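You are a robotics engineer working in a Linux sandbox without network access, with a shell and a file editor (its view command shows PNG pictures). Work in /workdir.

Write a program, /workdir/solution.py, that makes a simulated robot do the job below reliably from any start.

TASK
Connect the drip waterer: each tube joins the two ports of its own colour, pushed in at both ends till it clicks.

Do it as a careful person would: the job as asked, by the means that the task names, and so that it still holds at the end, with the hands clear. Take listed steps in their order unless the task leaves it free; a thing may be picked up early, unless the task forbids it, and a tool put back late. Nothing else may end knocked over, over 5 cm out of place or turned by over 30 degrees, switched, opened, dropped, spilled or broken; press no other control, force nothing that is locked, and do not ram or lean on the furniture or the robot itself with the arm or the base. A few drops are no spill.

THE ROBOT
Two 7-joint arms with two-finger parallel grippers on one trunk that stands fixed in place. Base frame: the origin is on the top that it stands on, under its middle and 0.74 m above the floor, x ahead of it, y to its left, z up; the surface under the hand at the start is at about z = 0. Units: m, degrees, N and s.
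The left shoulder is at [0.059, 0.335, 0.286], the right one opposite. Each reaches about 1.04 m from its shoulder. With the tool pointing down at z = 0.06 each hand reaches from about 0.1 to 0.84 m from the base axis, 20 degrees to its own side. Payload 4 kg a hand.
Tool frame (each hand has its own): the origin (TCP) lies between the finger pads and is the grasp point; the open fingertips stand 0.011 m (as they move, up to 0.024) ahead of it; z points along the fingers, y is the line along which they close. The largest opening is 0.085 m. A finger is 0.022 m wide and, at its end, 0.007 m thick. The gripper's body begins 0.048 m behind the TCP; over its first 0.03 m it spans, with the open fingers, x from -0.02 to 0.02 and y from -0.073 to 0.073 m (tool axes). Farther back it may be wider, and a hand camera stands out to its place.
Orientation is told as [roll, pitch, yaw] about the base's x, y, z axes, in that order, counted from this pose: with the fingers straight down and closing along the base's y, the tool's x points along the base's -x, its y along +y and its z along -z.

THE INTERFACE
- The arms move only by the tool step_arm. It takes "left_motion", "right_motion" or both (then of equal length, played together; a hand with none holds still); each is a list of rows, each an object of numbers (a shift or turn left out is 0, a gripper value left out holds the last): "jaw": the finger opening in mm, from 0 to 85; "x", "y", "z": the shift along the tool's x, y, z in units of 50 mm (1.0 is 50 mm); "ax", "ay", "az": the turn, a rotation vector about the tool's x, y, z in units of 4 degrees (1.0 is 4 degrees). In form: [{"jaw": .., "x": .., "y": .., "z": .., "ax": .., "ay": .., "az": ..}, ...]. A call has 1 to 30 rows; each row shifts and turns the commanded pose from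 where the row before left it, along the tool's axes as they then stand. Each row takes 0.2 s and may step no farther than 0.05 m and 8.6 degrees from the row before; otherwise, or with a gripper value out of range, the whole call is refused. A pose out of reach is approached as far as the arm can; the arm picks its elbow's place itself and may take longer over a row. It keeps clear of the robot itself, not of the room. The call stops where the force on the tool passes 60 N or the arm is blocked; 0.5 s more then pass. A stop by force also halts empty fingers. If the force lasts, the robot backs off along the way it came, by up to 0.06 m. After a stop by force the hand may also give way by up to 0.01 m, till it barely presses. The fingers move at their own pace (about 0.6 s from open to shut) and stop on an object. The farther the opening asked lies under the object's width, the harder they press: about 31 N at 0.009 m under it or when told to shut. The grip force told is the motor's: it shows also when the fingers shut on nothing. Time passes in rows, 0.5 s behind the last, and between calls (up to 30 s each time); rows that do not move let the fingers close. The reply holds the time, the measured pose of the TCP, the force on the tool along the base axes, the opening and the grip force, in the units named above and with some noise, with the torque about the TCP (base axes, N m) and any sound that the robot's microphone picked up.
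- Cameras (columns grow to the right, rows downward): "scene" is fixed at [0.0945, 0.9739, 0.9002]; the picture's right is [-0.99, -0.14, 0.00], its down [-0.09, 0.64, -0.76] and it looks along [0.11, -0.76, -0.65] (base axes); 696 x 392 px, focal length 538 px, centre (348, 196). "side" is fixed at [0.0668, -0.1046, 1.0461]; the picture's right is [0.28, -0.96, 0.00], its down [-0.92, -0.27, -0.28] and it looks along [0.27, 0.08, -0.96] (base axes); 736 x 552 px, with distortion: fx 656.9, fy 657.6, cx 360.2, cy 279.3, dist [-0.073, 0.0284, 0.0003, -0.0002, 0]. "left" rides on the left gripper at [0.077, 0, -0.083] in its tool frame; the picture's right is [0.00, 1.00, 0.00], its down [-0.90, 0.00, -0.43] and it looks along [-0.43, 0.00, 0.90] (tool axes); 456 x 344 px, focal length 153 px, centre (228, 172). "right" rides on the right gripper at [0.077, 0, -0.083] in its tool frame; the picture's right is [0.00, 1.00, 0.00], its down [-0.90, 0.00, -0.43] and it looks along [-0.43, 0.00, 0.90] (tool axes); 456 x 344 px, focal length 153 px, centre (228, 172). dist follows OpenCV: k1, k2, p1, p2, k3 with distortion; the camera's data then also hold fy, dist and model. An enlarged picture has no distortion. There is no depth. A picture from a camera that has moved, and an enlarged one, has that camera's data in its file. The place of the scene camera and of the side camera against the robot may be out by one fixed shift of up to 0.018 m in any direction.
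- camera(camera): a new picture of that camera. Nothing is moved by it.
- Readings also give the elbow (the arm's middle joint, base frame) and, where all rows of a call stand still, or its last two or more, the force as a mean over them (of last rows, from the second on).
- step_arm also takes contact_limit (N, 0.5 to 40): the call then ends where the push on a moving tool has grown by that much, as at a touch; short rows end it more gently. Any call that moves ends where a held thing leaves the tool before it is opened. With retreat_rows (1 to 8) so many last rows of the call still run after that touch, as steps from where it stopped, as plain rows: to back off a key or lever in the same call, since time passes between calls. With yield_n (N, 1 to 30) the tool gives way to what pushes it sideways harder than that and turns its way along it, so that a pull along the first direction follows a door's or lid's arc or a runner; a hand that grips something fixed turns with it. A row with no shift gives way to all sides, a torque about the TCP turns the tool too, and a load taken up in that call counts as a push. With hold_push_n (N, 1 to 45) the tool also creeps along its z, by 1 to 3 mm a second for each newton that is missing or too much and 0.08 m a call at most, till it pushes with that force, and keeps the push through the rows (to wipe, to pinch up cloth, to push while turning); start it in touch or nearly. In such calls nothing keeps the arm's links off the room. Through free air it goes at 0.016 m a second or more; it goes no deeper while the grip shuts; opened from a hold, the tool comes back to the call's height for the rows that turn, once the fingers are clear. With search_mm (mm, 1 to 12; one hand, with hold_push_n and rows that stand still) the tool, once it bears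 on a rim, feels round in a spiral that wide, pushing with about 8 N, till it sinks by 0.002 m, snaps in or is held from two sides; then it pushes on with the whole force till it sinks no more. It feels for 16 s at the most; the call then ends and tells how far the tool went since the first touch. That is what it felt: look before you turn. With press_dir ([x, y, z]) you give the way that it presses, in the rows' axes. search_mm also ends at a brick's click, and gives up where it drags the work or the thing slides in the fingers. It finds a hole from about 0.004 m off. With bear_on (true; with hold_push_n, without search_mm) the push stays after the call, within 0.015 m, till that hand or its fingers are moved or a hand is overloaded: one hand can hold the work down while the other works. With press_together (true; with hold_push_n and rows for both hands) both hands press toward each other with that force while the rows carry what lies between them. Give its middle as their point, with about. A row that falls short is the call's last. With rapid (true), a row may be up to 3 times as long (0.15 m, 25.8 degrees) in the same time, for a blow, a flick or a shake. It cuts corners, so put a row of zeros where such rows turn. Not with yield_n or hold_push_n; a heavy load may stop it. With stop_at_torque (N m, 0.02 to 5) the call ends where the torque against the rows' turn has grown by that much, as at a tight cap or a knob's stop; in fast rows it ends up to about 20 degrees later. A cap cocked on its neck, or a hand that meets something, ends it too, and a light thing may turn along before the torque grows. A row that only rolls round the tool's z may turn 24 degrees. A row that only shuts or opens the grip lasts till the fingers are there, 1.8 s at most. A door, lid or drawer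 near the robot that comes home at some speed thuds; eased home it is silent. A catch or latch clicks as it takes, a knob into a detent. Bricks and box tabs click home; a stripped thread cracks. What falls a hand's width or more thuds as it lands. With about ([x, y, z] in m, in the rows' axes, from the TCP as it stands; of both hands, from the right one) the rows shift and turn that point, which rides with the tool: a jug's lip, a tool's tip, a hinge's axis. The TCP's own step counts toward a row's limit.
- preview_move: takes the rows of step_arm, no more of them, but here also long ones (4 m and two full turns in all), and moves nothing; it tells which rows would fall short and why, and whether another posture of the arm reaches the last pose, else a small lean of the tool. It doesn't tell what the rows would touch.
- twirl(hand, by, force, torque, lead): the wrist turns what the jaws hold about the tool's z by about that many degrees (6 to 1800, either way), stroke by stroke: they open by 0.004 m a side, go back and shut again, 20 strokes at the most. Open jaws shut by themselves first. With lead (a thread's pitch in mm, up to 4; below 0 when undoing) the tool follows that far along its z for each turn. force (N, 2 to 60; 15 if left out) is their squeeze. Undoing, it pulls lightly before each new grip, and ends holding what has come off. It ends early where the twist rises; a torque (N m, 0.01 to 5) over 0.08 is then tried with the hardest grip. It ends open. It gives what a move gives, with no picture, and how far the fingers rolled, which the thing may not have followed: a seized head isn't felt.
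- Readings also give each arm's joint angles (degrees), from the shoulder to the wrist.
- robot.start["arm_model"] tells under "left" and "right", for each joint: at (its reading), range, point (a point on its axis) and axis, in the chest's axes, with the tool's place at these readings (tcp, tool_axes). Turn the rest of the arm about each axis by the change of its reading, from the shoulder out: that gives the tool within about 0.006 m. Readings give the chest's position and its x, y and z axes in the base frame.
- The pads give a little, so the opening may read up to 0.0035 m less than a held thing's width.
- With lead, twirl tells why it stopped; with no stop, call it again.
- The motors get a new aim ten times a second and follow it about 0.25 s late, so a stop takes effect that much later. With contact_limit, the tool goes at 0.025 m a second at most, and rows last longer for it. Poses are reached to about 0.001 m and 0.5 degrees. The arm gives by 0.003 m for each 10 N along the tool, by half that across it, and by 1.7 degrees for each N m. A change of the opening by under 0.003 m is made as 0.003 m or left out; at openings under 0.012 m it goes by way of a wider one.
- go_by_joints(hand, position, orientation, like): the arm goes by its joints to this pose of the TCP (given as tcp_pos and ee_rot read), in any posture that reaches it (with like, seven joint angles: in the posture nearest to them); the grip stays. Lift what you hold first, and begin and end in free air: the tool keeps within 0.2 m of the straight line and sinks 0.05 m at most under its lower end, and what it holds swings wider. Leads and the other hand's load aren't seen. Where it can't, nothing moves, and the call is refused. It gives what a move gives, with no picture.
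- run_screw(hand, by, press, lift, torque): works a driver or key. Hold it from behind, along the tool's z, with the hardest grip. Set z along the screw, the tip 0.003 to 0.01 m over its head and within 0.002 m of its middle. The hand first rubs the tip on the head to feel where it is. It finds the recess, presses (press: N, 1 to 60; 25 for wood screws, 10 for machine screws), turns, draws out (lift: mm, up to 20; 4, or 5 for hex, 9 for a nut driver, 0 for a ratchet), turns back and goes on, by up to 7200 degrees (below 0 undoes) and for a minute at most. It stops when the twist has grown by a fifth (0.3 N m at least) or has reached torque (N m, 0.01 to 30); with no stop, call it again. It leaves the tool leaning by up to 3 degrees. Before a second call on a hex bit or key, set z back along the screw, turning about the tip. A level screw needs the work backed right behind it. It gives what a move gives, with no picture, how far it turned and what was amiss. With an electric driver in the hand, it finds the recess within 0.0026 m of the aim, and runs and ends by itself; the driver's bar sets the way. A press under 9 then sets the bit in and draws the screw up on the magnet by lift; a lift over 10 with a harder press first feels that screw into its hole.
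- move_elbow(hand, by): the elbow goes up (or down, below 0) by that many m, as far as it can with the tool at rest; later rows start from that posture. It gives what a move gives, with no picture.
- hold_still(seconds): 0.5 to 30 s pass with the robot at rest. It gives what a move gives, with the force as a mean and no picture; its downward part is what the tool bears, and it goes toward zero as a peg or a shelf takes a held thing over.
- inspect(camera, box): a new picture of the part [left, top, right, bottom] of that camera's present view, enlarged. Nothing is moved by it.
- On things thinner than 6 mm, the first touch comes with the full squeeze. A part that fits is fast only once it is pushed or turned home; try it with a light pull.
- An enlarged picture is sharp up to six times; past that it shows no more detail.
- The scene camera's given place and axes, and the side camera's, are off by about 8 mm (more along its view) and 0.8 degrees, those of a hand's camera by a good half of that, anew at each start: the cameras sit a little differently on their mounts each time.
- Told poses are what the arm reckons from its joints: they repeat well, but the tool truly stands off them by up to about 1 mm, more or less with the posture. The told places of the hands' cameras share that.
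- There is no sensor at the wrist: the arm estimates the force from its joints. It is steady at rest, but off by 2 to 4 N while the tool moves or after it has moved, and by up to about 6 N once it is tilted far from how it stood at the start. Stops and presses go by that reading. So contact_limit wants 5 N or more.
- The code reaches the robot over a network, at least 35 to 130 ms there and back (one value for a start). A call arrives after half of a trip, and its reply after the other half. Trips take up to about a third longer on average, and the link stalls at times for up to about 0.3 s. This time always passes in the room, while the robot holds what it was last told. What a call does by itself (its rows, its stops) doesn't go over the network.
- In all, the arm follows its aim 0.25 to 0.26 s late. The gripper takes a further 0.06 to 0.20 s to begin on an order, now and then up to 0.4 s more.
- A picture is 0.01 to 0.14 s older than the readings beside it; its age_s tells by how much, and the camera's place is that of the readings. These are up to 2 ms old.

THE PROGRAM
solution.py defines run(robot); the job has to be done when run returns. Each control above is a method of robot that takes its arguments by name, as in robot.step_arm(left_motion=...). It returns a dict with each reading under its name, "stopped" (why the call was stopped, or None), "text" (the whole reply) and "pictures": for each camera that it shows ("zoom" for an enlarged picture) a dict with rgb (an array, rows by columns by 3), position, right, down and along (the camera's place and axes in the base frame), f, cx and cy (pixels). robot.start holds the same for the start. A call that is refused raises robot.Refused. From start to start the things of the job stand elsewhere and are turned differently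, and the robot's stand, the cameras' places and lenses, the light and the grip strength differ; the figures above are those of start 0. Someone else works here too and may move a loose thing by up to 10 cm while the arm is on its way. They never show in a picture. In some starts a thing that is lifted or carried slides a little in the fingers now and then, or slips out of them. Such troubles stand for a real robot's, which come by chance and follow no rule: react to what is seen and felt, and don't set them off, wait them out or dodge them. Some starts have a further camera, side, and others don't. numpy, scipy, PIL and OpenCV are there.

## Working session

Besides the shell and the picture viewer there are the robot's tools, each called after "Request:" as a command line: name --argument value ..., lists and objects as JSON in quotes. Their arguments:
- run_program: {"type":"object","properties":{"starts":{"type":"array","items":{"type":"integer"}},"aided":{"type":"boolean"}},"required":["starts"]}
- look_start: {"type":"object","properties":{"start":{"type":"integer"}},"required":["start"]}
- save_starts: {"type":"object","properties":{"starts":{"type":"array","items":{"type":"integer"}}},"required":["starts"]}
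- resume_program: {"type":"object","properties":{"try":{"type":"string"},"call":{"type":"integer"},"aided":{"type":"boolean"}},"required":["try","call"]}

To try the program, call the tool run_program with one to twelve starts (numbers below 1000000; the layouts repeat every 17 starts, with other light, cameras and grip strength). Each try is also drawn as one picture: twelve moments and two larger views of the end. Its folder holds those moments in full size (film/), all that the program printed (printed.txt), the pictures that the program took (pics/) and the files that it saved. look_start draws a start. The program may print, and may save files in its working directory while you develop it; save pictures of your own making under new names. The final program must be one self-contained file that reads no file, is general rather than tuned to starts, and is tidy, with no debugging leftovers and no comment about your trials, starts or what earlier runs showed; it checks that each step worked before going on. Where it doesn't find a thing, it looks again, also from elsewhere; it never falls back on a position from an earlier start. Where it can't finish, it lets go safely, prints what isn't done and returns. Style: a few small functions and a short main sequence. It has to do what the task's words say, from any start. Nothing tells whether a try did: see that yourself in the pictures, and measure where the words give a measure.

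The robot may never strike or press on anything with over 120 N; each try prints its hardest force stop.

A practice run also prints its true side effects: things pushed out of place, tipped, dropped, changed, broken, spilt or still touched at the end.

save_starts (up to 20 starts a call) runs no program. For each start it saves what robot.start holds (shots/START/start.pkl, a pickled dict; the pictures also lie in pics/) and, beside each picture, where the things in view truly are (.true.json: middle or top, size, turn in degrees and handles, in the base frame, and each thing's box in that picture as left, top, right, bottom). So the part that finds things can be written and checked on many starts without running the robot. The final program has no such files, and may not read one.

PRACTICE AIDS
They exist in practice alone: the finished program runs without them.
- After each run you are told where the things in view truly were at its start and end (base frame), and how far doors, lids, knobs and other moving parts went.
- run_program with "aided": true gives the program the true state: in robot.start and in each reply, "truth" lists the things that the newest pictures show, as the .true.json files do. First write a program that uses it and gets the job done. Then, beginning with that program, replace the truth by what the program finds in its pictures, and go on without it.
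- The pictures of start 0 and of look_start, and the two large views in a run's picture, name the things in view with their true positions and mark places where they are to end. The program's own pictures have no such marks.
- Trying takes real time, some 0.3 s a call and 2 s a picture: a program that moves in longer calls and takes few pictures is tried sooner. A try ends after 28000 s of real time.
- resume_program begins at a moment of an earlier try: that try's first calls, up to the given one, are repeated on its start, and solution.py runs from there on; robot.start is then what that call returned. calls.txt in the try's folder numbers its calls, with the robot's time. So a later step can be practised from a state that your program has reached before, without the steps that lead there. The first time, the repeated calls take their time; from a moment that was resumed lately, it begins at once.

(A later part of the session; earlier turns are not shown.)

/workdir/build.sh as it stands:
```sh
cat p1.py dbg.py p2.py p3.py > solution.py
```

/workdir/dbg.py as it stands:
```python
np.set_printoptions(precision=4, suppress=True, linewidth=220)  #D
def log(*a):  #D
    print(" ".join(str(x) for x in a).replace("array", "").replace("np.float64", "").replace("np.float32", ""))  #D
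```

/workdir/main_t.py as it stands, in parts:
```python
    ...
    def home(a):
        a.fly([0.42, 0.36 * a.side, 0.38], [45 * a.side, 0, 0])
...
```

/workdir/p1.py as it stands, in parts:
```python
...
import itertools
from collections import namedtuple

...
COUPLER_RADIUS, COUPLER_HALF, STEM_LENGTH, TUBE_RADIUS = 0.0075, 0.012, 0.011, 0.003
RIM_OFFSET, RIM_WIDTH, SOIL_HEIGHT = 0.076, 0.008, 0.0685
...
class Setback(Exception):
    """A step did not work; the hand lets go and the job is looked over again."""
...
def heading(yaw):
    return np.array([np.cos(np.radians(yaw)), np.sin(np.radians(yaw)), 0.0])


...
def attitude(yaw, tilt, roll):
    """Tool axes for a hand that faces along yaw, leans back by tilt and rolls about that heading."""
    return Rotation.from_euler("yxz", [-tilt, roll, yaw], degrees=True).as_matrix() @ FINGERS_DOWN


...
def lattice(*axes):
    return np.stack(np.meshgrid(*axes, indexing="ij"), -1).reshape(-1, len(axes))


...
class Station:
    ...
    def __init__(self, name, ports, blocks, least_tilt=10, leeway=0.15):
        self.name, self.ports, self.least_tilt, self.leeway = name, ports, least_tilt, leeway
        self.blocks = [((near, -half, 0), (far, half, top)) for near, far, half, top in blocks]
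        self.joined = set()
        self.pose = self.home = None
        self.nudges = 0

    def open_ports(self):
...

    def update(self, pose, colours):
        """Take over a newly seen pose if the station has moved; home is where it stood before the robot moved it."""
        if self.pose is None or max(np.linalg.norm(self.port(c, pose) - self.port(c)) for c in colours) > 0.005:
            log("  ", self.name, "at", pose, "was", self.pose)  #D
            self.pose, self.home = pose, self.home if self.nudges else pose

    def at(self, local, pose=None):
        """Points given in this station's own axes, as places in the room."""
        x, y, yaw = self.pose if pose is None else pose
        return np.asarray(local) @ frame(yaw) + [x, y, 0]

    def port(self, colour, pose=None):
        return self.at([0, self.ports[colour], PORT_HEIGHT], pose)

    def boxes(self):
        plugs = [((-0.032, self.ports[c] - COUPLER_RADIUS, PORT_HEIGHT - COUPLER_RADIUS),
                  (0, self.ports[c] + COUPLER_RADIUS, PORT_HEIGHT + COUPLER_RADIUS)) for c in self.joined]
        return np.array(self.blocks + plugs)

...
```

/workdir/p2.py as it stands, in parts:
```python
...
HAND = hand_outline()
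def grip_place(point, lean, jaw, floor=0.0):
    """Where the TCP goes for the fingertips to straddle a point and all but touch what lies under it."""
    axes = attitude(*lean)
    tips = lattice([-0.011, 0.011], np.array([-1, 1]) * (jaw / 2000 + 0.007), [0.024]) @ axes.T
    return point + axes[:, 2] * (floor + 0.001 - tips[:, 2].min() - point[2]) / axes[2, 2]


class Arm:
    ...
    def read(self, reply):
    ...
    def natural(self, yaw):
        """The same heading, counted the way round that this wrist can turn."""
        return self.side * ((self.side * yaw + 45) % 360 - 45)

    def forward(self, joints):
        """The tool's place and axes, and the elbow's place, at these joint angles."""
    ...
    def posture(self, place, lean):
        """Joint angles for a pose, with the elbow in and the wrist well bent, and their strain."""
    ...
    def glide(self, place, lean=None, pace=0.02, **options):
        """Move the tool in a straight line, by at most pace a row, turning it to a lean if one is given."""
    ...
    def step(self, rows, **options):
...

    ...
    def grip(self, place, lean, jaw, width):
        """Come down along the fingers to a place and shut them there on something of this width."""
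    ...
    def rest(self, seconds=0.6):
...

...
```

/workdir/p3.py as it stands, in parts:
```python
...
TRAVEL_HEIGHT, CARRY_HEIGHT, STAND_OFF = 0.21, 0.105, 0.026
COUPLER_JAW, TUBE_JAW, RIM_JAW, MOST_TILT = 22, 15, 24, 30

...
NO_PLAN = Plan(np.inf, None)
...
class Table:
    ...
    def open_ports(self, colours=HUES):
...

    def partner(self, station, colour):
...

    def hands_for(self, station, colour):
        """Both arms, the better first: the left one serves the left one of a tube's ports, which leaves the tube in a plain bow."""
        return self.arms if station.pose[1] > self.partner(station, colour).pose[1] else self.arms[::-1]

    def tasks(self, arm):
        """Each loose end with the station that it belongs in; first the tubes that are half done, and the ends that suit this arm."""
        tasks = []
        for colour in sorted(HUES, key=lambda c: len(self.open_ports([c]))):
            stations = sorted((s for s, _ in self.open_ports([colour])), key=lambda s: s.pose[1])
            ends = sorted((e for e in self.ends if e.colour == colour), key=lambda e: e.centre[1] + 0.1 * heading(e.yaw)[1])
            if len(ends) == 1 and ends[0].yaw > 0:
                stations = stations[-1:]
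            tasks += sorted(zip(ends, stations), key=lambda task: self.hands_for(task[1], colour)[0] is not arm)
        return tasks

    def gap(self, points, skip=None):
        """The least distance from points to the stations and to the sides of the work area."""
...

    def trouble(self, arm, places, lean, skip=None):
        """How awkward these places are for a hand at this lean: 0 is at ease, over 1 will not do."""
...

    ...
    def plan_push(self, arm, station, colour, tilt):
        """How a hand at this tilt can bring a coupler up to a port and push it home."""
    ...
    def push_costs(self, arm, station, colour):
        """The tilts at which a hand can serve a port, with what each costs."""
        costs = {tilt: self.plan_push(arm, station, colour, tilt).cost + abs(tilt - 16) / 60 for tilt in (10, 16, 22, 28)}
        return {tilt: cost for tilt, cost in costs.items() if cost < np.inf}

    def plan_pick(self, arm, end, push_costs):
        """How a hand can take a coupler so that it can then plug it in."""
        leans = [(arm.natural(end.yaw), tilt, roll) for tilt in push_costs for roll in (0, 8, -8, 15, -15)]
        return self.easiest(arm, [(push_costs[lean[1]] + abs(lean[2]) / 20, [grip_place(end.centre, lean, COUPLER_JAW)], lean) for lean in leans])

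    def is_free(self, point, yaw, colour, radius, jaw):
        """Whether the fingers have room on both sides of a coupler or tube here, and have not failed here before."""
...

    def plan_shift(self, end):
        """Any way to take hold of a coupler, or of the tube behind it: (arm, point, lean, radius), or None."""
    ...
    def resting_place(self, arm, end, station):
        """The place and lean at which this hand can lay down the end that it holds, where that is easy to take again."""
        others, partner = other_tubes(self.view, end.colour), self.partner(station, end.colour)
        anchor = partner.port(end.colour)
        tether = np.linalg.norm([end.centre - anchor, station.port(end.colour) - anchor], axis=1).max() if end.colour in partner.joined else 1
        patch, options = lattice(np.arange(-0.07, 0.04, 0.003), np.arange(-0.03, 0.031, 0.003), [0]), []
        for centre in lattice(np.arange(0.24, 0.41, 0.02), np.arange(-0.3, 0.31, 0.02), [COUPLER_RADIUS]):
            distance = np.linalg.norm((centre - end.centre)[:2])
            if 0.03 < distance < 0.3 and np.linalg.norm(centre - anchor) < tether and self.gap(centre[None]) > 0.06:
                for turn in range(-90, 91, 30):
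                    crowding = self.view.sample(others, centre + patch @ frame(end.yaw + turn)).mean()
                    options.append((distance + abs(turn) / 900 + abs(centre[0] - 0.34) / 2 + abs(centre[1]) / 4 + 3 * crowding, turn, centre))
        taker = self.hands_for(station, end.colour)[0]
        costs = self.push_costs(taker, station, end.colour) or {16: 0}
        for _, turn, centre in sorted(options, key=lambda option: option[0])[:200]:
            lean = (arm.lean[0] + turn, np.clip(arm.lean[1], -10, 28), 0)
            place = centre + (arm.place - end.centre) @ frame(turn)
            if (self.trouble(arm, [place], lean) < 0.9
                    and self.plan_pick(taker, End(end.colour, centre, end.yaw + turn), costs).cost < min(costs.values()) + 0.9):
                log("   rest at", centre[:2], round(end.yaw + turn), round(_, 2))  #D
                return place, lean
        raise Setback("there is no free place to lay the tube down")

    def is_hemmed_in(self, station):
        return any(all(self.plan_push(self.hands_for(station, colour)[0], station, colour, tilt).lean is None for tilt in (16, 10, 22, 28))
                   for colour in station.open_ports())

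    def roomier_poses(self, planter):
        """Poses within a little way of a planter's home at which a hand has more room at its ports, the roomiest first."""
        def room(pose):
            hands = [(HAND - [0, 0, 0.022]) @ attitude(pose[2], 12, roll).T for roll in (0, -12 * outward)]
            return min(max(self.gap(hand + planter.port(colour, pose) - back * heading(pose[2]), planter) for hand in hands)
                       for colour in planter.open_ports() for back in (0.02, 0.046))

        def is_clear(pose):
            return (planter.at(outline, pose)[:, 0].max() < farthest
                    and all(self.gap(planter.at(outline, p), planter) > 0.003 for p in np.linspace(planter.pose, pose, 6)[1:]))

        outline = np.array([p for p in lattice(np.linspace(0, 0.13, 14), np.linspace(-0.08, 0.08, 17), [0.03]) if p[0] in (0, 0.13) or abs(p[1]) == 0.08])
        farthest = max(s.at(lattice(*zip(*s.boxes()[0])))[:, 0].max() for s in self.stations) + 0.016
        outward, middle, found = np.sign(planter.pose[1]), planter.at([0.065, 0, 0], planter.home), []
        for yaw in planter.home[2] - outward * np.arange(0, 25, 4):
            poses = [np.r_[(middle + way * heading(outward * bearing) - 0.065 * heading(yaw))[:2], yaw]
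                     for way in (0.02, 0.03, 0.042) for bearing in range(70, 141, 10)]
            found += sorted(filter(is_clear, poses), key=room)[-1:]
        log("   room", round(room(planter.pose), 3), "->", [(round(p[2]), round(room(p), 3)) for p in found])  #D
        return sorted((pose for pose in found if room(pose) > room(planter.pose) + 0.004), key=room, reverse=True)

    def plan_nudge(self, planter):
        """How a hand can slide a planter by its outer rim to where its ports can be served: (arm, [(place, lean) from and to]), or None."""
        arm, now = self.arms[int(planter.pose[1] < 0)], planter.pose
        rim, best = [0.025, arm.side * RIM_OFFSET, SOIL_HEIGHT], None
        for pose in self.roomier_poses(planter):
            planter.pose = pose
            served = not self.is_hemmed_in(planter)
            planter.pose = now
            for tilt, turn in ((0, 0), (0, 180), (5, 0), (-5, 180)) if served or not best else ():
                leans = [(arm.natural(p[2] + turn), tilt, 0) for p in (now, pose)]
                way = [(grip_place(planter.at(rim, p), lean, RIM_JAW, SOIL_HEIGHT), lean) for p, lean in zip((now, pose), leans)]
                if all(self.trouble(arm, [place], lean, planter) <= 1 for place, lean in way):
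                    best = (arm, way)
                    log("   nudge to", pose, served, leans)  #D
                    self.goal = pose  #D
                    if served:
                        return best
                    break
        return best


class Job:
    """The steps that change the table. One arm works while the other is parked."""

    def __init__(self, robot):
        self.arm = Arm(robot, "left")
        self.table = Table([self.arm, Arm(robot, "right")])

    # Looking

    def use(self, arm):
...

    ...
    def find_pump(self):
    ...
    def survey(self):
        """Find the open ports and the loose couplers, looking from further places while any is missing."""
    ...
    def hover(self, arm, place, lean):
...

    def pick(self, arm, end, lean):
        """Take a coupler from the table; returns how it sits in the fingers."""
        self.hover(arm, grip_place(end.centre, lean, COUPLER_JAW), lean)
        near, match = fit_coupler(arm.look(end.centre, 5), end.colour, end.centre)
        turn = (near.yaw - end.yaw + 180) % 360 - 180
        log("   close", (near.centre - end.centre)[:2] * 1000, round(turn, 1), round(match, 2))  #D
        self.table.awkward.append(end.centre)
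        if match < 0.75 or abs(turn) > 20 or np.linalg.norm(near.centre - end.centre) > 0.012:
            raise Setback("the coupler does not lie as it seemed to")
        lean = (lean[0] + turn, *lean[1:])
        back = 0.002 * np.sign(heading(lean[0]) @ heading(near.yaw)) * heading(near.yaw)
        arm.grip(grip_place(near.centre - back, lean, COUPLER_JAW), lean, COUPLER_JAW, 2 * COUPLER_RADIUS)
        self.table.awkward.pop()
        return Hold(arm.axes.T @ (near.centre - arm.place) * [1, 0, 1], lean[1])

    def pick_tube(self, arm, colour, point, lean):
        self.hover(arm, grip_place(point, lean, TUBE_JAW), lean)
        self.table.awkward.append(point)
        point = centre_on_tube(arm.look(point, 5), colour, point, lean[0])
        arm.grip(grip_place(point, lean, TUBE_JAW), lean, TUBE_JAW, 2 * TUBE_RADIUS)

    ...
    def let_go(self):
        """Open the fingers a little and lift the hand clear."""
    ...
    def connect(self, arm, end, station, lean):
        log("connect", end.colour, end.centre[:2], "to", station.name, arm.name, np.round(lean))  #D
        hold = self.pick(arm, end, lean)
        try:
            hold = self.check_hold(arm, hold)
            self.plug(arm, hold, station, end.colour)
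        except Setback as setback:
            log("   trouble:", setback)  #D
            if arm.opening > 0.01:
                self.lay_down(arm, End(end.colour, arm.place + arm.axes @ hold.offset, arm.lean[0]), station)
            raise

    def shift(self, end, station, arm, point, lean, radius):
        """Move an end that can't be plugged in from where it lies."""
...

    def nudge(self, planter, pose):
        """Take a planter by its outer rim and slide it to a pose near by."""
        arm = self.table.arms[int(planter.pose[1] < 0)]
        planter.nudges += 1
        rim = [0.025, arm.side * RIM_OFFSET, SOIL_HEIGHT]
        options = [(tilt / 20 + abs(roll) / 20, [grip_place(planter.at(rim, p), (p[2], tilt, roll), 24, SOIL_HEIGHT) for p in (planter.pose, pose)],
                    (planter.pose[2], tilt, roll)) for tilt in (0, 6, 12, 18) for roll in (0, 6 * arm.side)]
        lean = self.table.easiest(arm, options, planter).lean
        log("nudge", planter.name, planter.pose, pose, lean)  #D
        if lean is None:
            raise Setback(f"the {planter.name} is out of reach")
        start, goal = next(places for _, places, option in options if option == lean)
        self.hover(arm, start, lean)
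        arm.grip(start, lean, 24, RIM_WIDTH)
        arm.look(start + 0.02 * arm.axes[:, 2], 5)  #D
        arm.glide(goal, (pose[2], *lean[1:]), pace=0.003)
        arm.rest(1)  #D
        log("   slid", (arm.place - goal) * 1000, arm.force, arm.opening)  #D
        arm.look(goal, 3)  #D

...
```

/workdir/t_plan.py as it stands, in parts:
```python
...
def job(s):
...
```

```bash
cd /workdir && python - <<'E'
s=open('p3.py').read()
old=s[s.index("    def roomier_poses"):s.index("class Job:")]
new='''    def roomier_poses(self, planter):
        """For each small turn of a planter, the place within a little way of its home that leaves a hand most room at its ports."""
        def merit(pose):
            hands = [(HAND - [0, 0, 0.022]) @ attitude(pose[2], 12, roll).T for roll in (0, -12 * outward)]
            room = min(max(self.gap(hand + planter.port(colour, pose) - back * heading(pose[2]), planter) for hand in hands)
                       for colour in planter.open_ports() for back in (0.02, 0.046))
            return min(room, 0.025) - np.linalg.norm(planter.at([0.065, 0, 0], pose) - middle) / 10

        def is_clear(pose):
            return (planter.at(outline, pose)[:, 0].max() < farthest
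                    and all(self.gap(planter.at(outline, p), planter) > 0.003 for p in np.linspace(planter.pose, pose, 6)[1:]))

        outline = np.array([p for p in lattice(np.linspace(0, 0.13, 14), np.linspace(-0.08, 0.08, 17), [0.03]) if p[0] in (0, 0.13) or abs(p[1]) == 0.08])
        farthest = max(s.at(lattice(*zip(*s.boxes()[0])))[:, 0].max() for s in self.stations) + 0.016
        outward, middle = np.sign(planter.pose[1]), planter.at([0.065, 0, 0], planter.home)
        for yaw in planter.home[2] - outward * np.arange(0, 25, 4):
            poses = [np.r_[(middle + way * heading(outward * bearing) - 0.065 * heading(yaw))[:2], yaw]
                     for way in (0.02, 0.03, 0.042) for bearing in range(70, 141, 10)]
            yield from sorted(filter(is_clear, poses), key=merit)[-1:]

    def service_cost(self, station, pose):
        """What the most awkward open port of a station would cost the hand that serves it, were the station at this pose."""
        now, station.pose = station.pose, pose
        costs = [self.push_costs(self.hands_for(station, colour)[0], station, colour) for colour in station.open_ports()]
        station.pose = now
        return max(min(cost.values(), default=np.inf) for cost in costs)

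    def plan_nudge(self, planter):
        """How a hand can slide a planter by its outer rim to where its ports can be served: (arm, start, goal), or None."""
        arm = self.arms[int(planter.pose[1] < 0)]
        rim = [0.025, arm.side * RIM_OFFSET, SOIL_HEIGHT]
        options = [(self.service_cost(planter, pose) + abs(pose[2] - planter.pose[2]) / 100, pose) for pose in self.roomier_poses(planter)]
        log("   nudge options", [(round(p[2]), round(c, 2)) for c, p in options])  #D
        for cost, pose in sorted(options, key=lambda option: option[0]):
            for tilt, turn in (0, 0), (0, 180), (5, 0), (-5, 180):
                leans = [(arm.natural(p[2] + turn), tilt, 0) for p in (planter.pose, pose)]
                way = [(grip_place(planter.at(rim, p), lean, RIM_JAW, SOIL_HEIGHT), lean) for p, lean in zip((planter.pose, pose), leans)]
                if cost < np.inf and all(self.trouble(arm, [place], lean, planter) <= 1 for place, lean in way):
                    log("   nudge from", planter.pose, "to", pose, np.round(leans[0]))  #D
                    self.goal = pose  #D
                    return arm, *way
        return None


'''
s=s.replace(old,new)
open('p3.py','w').write(s)
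E
sh build.sh; python t_plan.py 2 7 16 | cut -c1-420
```

```text
   nudge options [(-13, (0.55)), (-9, (0.63)), (-5, (0.73)), (-1, (0.78)), (3, (0.67)), (7, (0.77)), (11, (0.76))]
   nudge from [  0.566   -0.2329 -13.2079] to [  0.566   -0.2749 -13.2079] [-193.    0.    0.]
2 wL 28/0/16 0.6 | wR 16/0/0 0.1 | yL 16/0/0 0.0 | yR 28/0/0 0.7 | bL 16/-8/8 0.9 | bR 16/0/0 0.2 | gL crowd NOWAY | gR 16/15/-16 1.2 | rL 16/8/8 1.2 | rR 28/0/0 0.3 22.8
   nudge options [(-30, (inf)), (-26, (inf)), (-22, (inf)), (-18, (inf)), (-14, (1.74)), (-10, (1.25)), (-6, (1.13))]
   nudge from [  0.5664  -0.1803 -30.269 ] to [ 0.558  -0.2479 -6.269 ] [-210.    0.    0.]
   rest at [0.24 0.26] 101 0.23
7 wL 28/0/16 0.6 | wR 28/0/8 0.6 | yL 16/0/0 0.0 | yR 28/0/8 1.2 | bL 22/0/-16 1.7 | bR 16/0/0 0.1 | gL 28/-15/0 1.6 | gR 16/0/-16 0.4 | rL reach [r [-254.   10.    0.] d=0.11] | rR 28/0/0 0.6 21.6
   nudge options [(23, (0.95)), (19, (0.81)), (15, (0.55)), (11, (0.9)), (7, (0.72)), (3, (0.75)), (-1, (0.72))]
   nudge from [ 0.5798  0.2929 23.2118] to [ 0.5769  0.3435 15.2118] [23.  0.  0.]
   nudge options [(7, (inf)), (11, (1.29)), (15, (inf)), (19, (0.9)), (23, (inf)), (27, (1.24))]
   nudge from [ 0.5903 -0.1743  7.2123] to [ 0.5934 -0.2295 19.2123] [-173.    0.    0.]
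   rest at [0.4 0. ] 86 0.08
16 wL 28/0/24 1.0 | wR 28/0/16 0.6 | yL reach [l [246. -10.   0.] d=0.16] | yR 10/0/0 1.2 | bL 28/0/-8 1.0 | bR 28/-8/0 0.7 | gL 16/0/0 0.0 | gR 28/0/-24 0.9 | rL 16/15/16 1.6 | rR 28/0/0 0.4 40.1
```

```bash
cd /workdir && cat > t_16.py <<'E'
from t_plan import *
J=job(16); st=J.stations[3]
for pose in list(J.roomier_poses(st)):
    st.pose=pose; out=[]
    for c in ('yellow','green'):
        for a in J.arms:
            out.append(f"{c[0]}{a.name[0]} "+",".join(f"{t}/{p.lean[2]}:{p.cost:.1f}" for t in (10,16,22,28) if (p:=J.plan_push(a,st,c,t)).lean))
    print(pose.round(3),' | '.join(out))
a=J.arms[1]
st.pose=np.array([0.5934,-0.2295,19.2])
for t in (10,16,22,28):
  for r in (8,0,-8,-16,-24):
    lean=(19.2,t,r); seat=st.port('green')-0.014*heading(19.2); pl=seat-0.022*attitude(*lean)[:,2]; q,s=a.posture(pl,lean); print(t,r,q.round(),round(s,2),a.forward(q)[2][1].round(3),round(J.gap(HAND@attitude(*lean).T+pl,st),3))
E
python t_16.py
```

```text
[ 0.598 -0.216  7.212] yl  | yr  | gl 10/-8:0.2,16/-8:0.2,22/0:0.0,28/0:0.0 | gr 10/-16:0.4,16/-16:0.4,22/-16:0.4,28/-16:0.4
[ 0.598 -0.22  11.212] yl 28/16:1.2 | yr 10/8:1.2 | gl 10/-8:0.2,16/-8:0.2,22/-8:0.2,28/0:0.0 | gr 10/-16:0.4,16/-16:0.5,22/-24:0.5,28/-24:0.5
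[ 0.599 -0.225 15.212] yl 10/0:0.9,16/8:0.8,22/8:0.9,28/8:1.0 | yr 10/0:0.9 | gl 10/-16:0.3,16/-8:0.2,22/-8:0.2,28/-8:0.2 | gr 10/-16:0.4,16/-24:0.5,22/-24:0.5,28/-24:0.5
[ 0.593 -0.229 19.212] yl 10/0:0.6,16/0:0.7,22/8:0.4,28/8:0.4 | yr 10/0:0.7 | gl 10/-16:0.3,16/-8:0.2,22/-8:0.2,28/-8:0.2 | gr 10/-24:0.5,16/-24:0.5,22/-24:0.5,28/-24:0.5
[ 0.595 -0.234 23.212] yl 10/0:0.4,16/0:0.4,22/0:0.3,28/0:0.2 | yr 10/0:1.0,16/-8:1.0,22/-8:1.1,28/-8:1.1 | gl 10/-16:0.3,16/-16:0.3,22/-16:0.3,28/-16:0.3 | gr 10/-24:0.5,16/-24:0.6,22/-24:0.7,28/-24:0.7
[ 0.59  -0.237 27.212] yl 10/0:0.3,16/0:0.1,22/0:0.0,28/0:0.0 | yr 10/-8:0.9,16/-8:1.0,28/-16:1.2 | gl 10/-16:0.3,16/-16:0.3,22/-16:0.3,28/-16:0.3 | gr 10/-24:0.5,16/-24:0.8,22/-24:0.9,28/-24:0.9
10 8 [-11.  44. -23.  98.  23.  33. 172.] 10.46 -0.39 0.085
10 0 [-11.  44. -24.  98.  27.  33. 172.] 1.53 -0.39 0.073
10 -8 [ -6.  44. -25. 100.  43.  35. 154.] 0.76 -0.367 0.06
10 -16 [ -4.  46. -30. 101.  60.  43. 136.] 0.11 -0.356 0.045
10 -24 [  7.  46. -21. 102.  64.  44. 129.] 0.02 -0.301 0.03
16 8 [-11.  42. -21. 105.  24.  21. 172.] 10.15 -0.39 0.083
16 0 [-11.  42. -22. 105.  28.  22. 171.] 1.43 -0.39 0.074
16 -8 [ -7.  42. -23. 107.  53.  25. 144.] 0.9 -0.367 0.06
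16 -16 [ -5.  44. -29. 108.  72.  35. 124.] 0.45 -0.359 0.045
16 -24 [  1.  46. -29. 109.  81.  44. 115.] 0.05 -0.332 0.03
22 8 [-12.  41. -20. 108.  24.  15. 172.] 10.9 -0.39 0.078
22 0 [-11.  41. -21. 109.  37.  15. 162.] 4.08 -0.39 0.074
22 -8 [ -7.  40. -21. 113.  76.  17. 122.] 1.29 -0.368 0.061
22 -16 [ -5.  43. -28. 115.  91.  30. 107.] 0.68 -0.362 0.046
22 -24 [ -3.  46. -33. 115.  96.  44. 101.] 0.05 -0.35 0.032
28 8 [-12.  41. -20. 109.  24.  15. 172.] 12.91 -0.39 0.074
28 0 [-11.  41. -21. 122. 143.  15.  55.] 6.71 -0.39 0.075
28 -8 [ -7.  40. -20. 120. 121.  15.  78.] 1.37 -0.371 0.062
28 -16 [ -5.  42. -26. 121. 115.  29.  83.] 0.73 -0.362 0.048
28 -24 [ -3.  46. -31. 121. 113.  44.  86.] 0.05 -0.354 0.035
```

```bash
cd /workdir && python - <<'E'
s=open('p1.py').read()
s=s.replace('''        self.joined = set()
        self.pose = self.home = None
        self.nudges = 0
''','''        self.joined, self.failures = set(), Counter()
        self.pose = self.home = None
        self.handled = False
''')
old=s[s.index("    def update(self, pose, colours):"):s.index("    def at(self, local")]
new='''    def update(self, pose, colours):
        """Take over a newly seen pose if the station has moved; home is where it stood before the robot moved it."""
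        moved = np.inf if self.pose is None else max(np.linalg.norm(self.port(c, pose) - self.port(c)) for c in colours)
        if moved > 0.025 and not self.handled:
            self.home = pose
        if moved > 0.005:
            log("  ", self.name, "at", pose, "was", self.pose, "" if self.handled or moved < 0.015 or moved > 1 else "SOMEONE")  #D
            self.pose = pose
        self.handled = False

'''
s=s.replace(old,new).replace("from collections import namedtuple","from collections import Counter, namedtuple")
open('p1.py','w').write(s)

s=open('p3.py').read()
s=s.replace('''        return self.arms if station.pose[1] > self.partner(station, colour).pose[1] else self.arms[::-1]
''','''        on_left, swap = station.pose[1] > self.partner(station, colour).pose[1], station.failures[colour] % 4 >= 2
        return self.arms if on_left != swap else self.arms[::-1]
''')
s=s.replace('''            tasks += sorted(zip(ends, stations), key=lambda task: self.hands_for(task[1], colour)[0] is not arm)
        return tasks
''','''            tasks += sorted(zip(ends, stations), key=lambda task: self.hands_for(task[1], colour)[0] is not arm)
        return sorted(tasks, key=lambda task: task[1].failures[task[0].colour] // 2)
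''')
s=s.replace('''        """How a hand can take a coupler so that it can then plug it in."""
        leans''','''        """How a hand can take a coupler so that it can then plug it in, without turning the long way round."""
        if abs(arm.natural(end.yaw)) > 200:
            return NO_PLAN
        leans''')
s=s.replace('''        taker = self.hands_for(station, end.colour)[0]
        costs = self.push_costs(taker, station, end.colour) or {16: 0}
''','''        takers = [(arm, self.push_costs(arm, station, end.colour)) for arm in self.hands_for(station, end.colour)]
        taker, costs = next((pair for pair in takers if pair[1]), (takers[0][0], {16: 0}))
''')
s=s.replace('''        return any(all(self.plan_push(self.hands_for(station, colour)[0], station, colour, tilt).lean is None for tilt in (16, 10, 22, 28))
                   for colour in station.open_ports())
''','''        return not all(any(self.plan_push(arm, station, colour, tilt).lean for arm in self.hands_for(station, colour) for tilt in TILTS)
                       for colour in station.open_ports())
''')
s=s.replace("for tilt in (10, 16, 22, 28)}","for tilt in TILTS}")
s=s.replace("COUPLER_JAW, TUBE_JAW, RIM_JAW, MOST_TILT = 22, 15, 24, 30","COUPLER_JAW, TUBE_JAW, RIM_JAW = 22, 15, 24\nTILTS, MOST_TILT = (10, 16, 22, 28), 30")
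s=s.replace('''        costs = [self.push_costs(self.hands_for(station, colour)[0], station, colour) for colour in station.open_ports()]
        station.pose = now
        return max(min(cost.values(), default=np.inf) for cost in costs)
''','''        cost = max(min(self.plan_push(arm, station, colour, tilt).cost + 0.6 * rank for rank, arm in enumerate(self.hands_for(station, colour)) for tilt in TILTS[::2])
                   for colour in station.open_ports())
        station.pose = now
        return cost
''')
s=s.replace('''        self.hover(arm, grip_place(end.centre, lean, COUPLER_JAW), lean)
        near, match''','''        self.table.awkward.append(end.centre)
        self.hover(arm, grip_place(end.centre, lean, COUPLER_JAW), lean)
        near, match''')
s=s.replace('''        self.table.awkward.append(end.centre)
        if match < 0.75''','''        if match < 0.75''')
s=s.replace('''        self.hover(arm, grip_place(point, lean, TUBE_JAW), lean)
        self.table.awkward.append(point)
''','''        self.table.awkward.append(point)
        self.hover(arm, grip_place(point, lean, TUBE_JAW), lean)
''')
s=s.replace('''            log("   trouble:", setback)  #D
''','''            log("   trouble:", setback)  #D
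            station.failures[end.colour] += 1
''')
old=s[s.index("    def nudge(self, planter, pose):"):]
new='''    def nudge(self, planter, arm, start, goal):
        """Take a planter by its outer rim and slide it a little way; the second move makes up for how far the arm gave."""
        planter.failures["nudge"] += 1
        self.hover(arm, *start)
        arm.grip(*start, RIM_JAW, RIM_WIDTH)
        planter.handled = True
        for _ in range(2):
            if arm.glide(*goal, pace=0.003)["stopped"]:
                raise Setback(f"the {planter.name} did not come along")
            arm.rest()
            log("   slid", (arm.place - goal[0]) * 1000, arm.force, arm.opening)  #D

    def advance(self):
        """Do the next thing that brings the job nearer its end; tells whether there was any."""
        table = self.table
        for planter in table.stations[2:]:
            if planter.failures["nudge"] < 3 and table.is_hemmed_in(planter) and (way := table.plan_nudge(planter)):
                self.nudge(planter, *way)
                return True
        tasks = table.tasks(self.arm)
        for choice, (end, station) in itertools.product((0, 1), tasks):
            arm = table.hands_for(station, end.colour)[choice]
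            if table.is_free(end.centre, end.yaw, end.colour, COUPLER_RADIUS, COUPLER_JAW):
                if lean := table.plan_pick(arm, end, table.push_costs(arm, station, end.colour)).lean:
                    self.connect(arm, end, station, lean)
                    return True
            log("   no plan for", end.colour, end.centre[:2], round(end.yaw), station.name, arm.name)  #D
        for end, station in tasks:
            if way := table.plan_shift(end):
                self.shift(end, station, *way)
                return True
        return False


def attempt(step):
    """Run a step and give its result; where it goes wrong, say why."""
    try:
        return step()
    except Setback as setback:
        print("Setback:", setback)


def run(robot):
    job, idle = Job(robot), 0
    table = job.table
    for _ in range(40):
        try:
            job.let_go()
            if table.pump.pose is None:
                job.find_pump()
            job.use(job.arm)
            job.survey()
            if not table.open_ports() or idle > 2:
                break
            idle = 0 if job.advance() else idle + 1
            if idle:
                table.awkward.clear()
        except (Setback, robot.Refused) as setback:
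            print("Setback:", setback)
    attempt(job.let_go)
    attempt(job.arm.park)
    print(" " * 1500)  #D
    print("open:", [(s.name, c) for s, c in job.table.open_ports()])
'''
s=s.replace(old,new)
open('p3.py','w').write(s)
E
sh build.sh; python t_plan.py 2 7 16 | cut -c1-420
```

```text
   nudge options [(-13, (0.45)), (-9, (0.55)), (-5, (0.63)), (-1, (0.7)), (3, (0.61)), (7, (0.7)), (11, (0.75))]
   nudge from [  0.566   -0.2329 -13.2079] to [  0.566   -0.2749 -13.2079] [-193.    0.    0.]
2 wL 28/0/16 0.6 | wR 16/0/0 0.1 | yL 16/0/0 0.0 | yR 28/0/0 0.7 | bL 16/-8/8 0.9 | bR 16/0/0 0.2 | gL crowd NOWAY | gR 16/15/-16 1.2 | rL 16/8/8 1.2 | rR 28/0/0 0.3 17.0
   nudge options [(-30, (inf)), (-26, (inf)), (-22, (inf)), (-18, (inf)), (-14, (1.8)), (-10, (1.15)), (-6, (1.03))]
   nudge from [  0.5664  -0.1803 -30.269 ] to [ 0.558  -0.2479 -6.269 ] [-210.    0.    0.]
   rest at [0.24 0.26] 101 0.23
7 wL 28/0/16 0.6 | wR 28/0/8 0.6 | yL 16/0/0 0.0 | yR 28/0/8 1.2 | bL 22/0/-16 1.7 | bR 16/0/0 0.1 | gL 28/-15/0 1.6 | gR 16/0/-16 0.4 | rL reach [r [-254.   10.    0.] d=0.11] | rR 28/0/0 0.6 18.0
   nudge options [(23, (0.85)), (19, (0.71)), (15, (0.51)), (11, (0.82)), (7, (0.62)), (3, (0.65)), (-1, (0.7))]
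   nudge from [ 0.5798  0.2929 23.2118] to [ 0.5769  0.3435 15.2118] [23.  0.  0.]
   nudge options [(7, (inf)), (11, (1.19)), (15, (1.54)), (19, (0.8)), (23, (1.67)), (27, (0.83))]
   nudge from [ 0.5903 -0.1743  7.2123] to [ 0.5934 -0.2295 19.2123] [-173.    0.    0.]
   rest at [0.4 0. ] 86 0.08
16 wL 28/0/24 1.0 | wR 28/0/16 0.6 | yL reach [l [246. -10.   0.] d=0.16] | yR 10/0/0 1.2 | bL 28/0/-8 1.0 | bR 28/-8/0 0.7 | gL 16/0/0 0.0 | gR 28/0/-24 0.9 | rL 16/15/16 1.6 | rR 28/0/0 0.4 27.0
```

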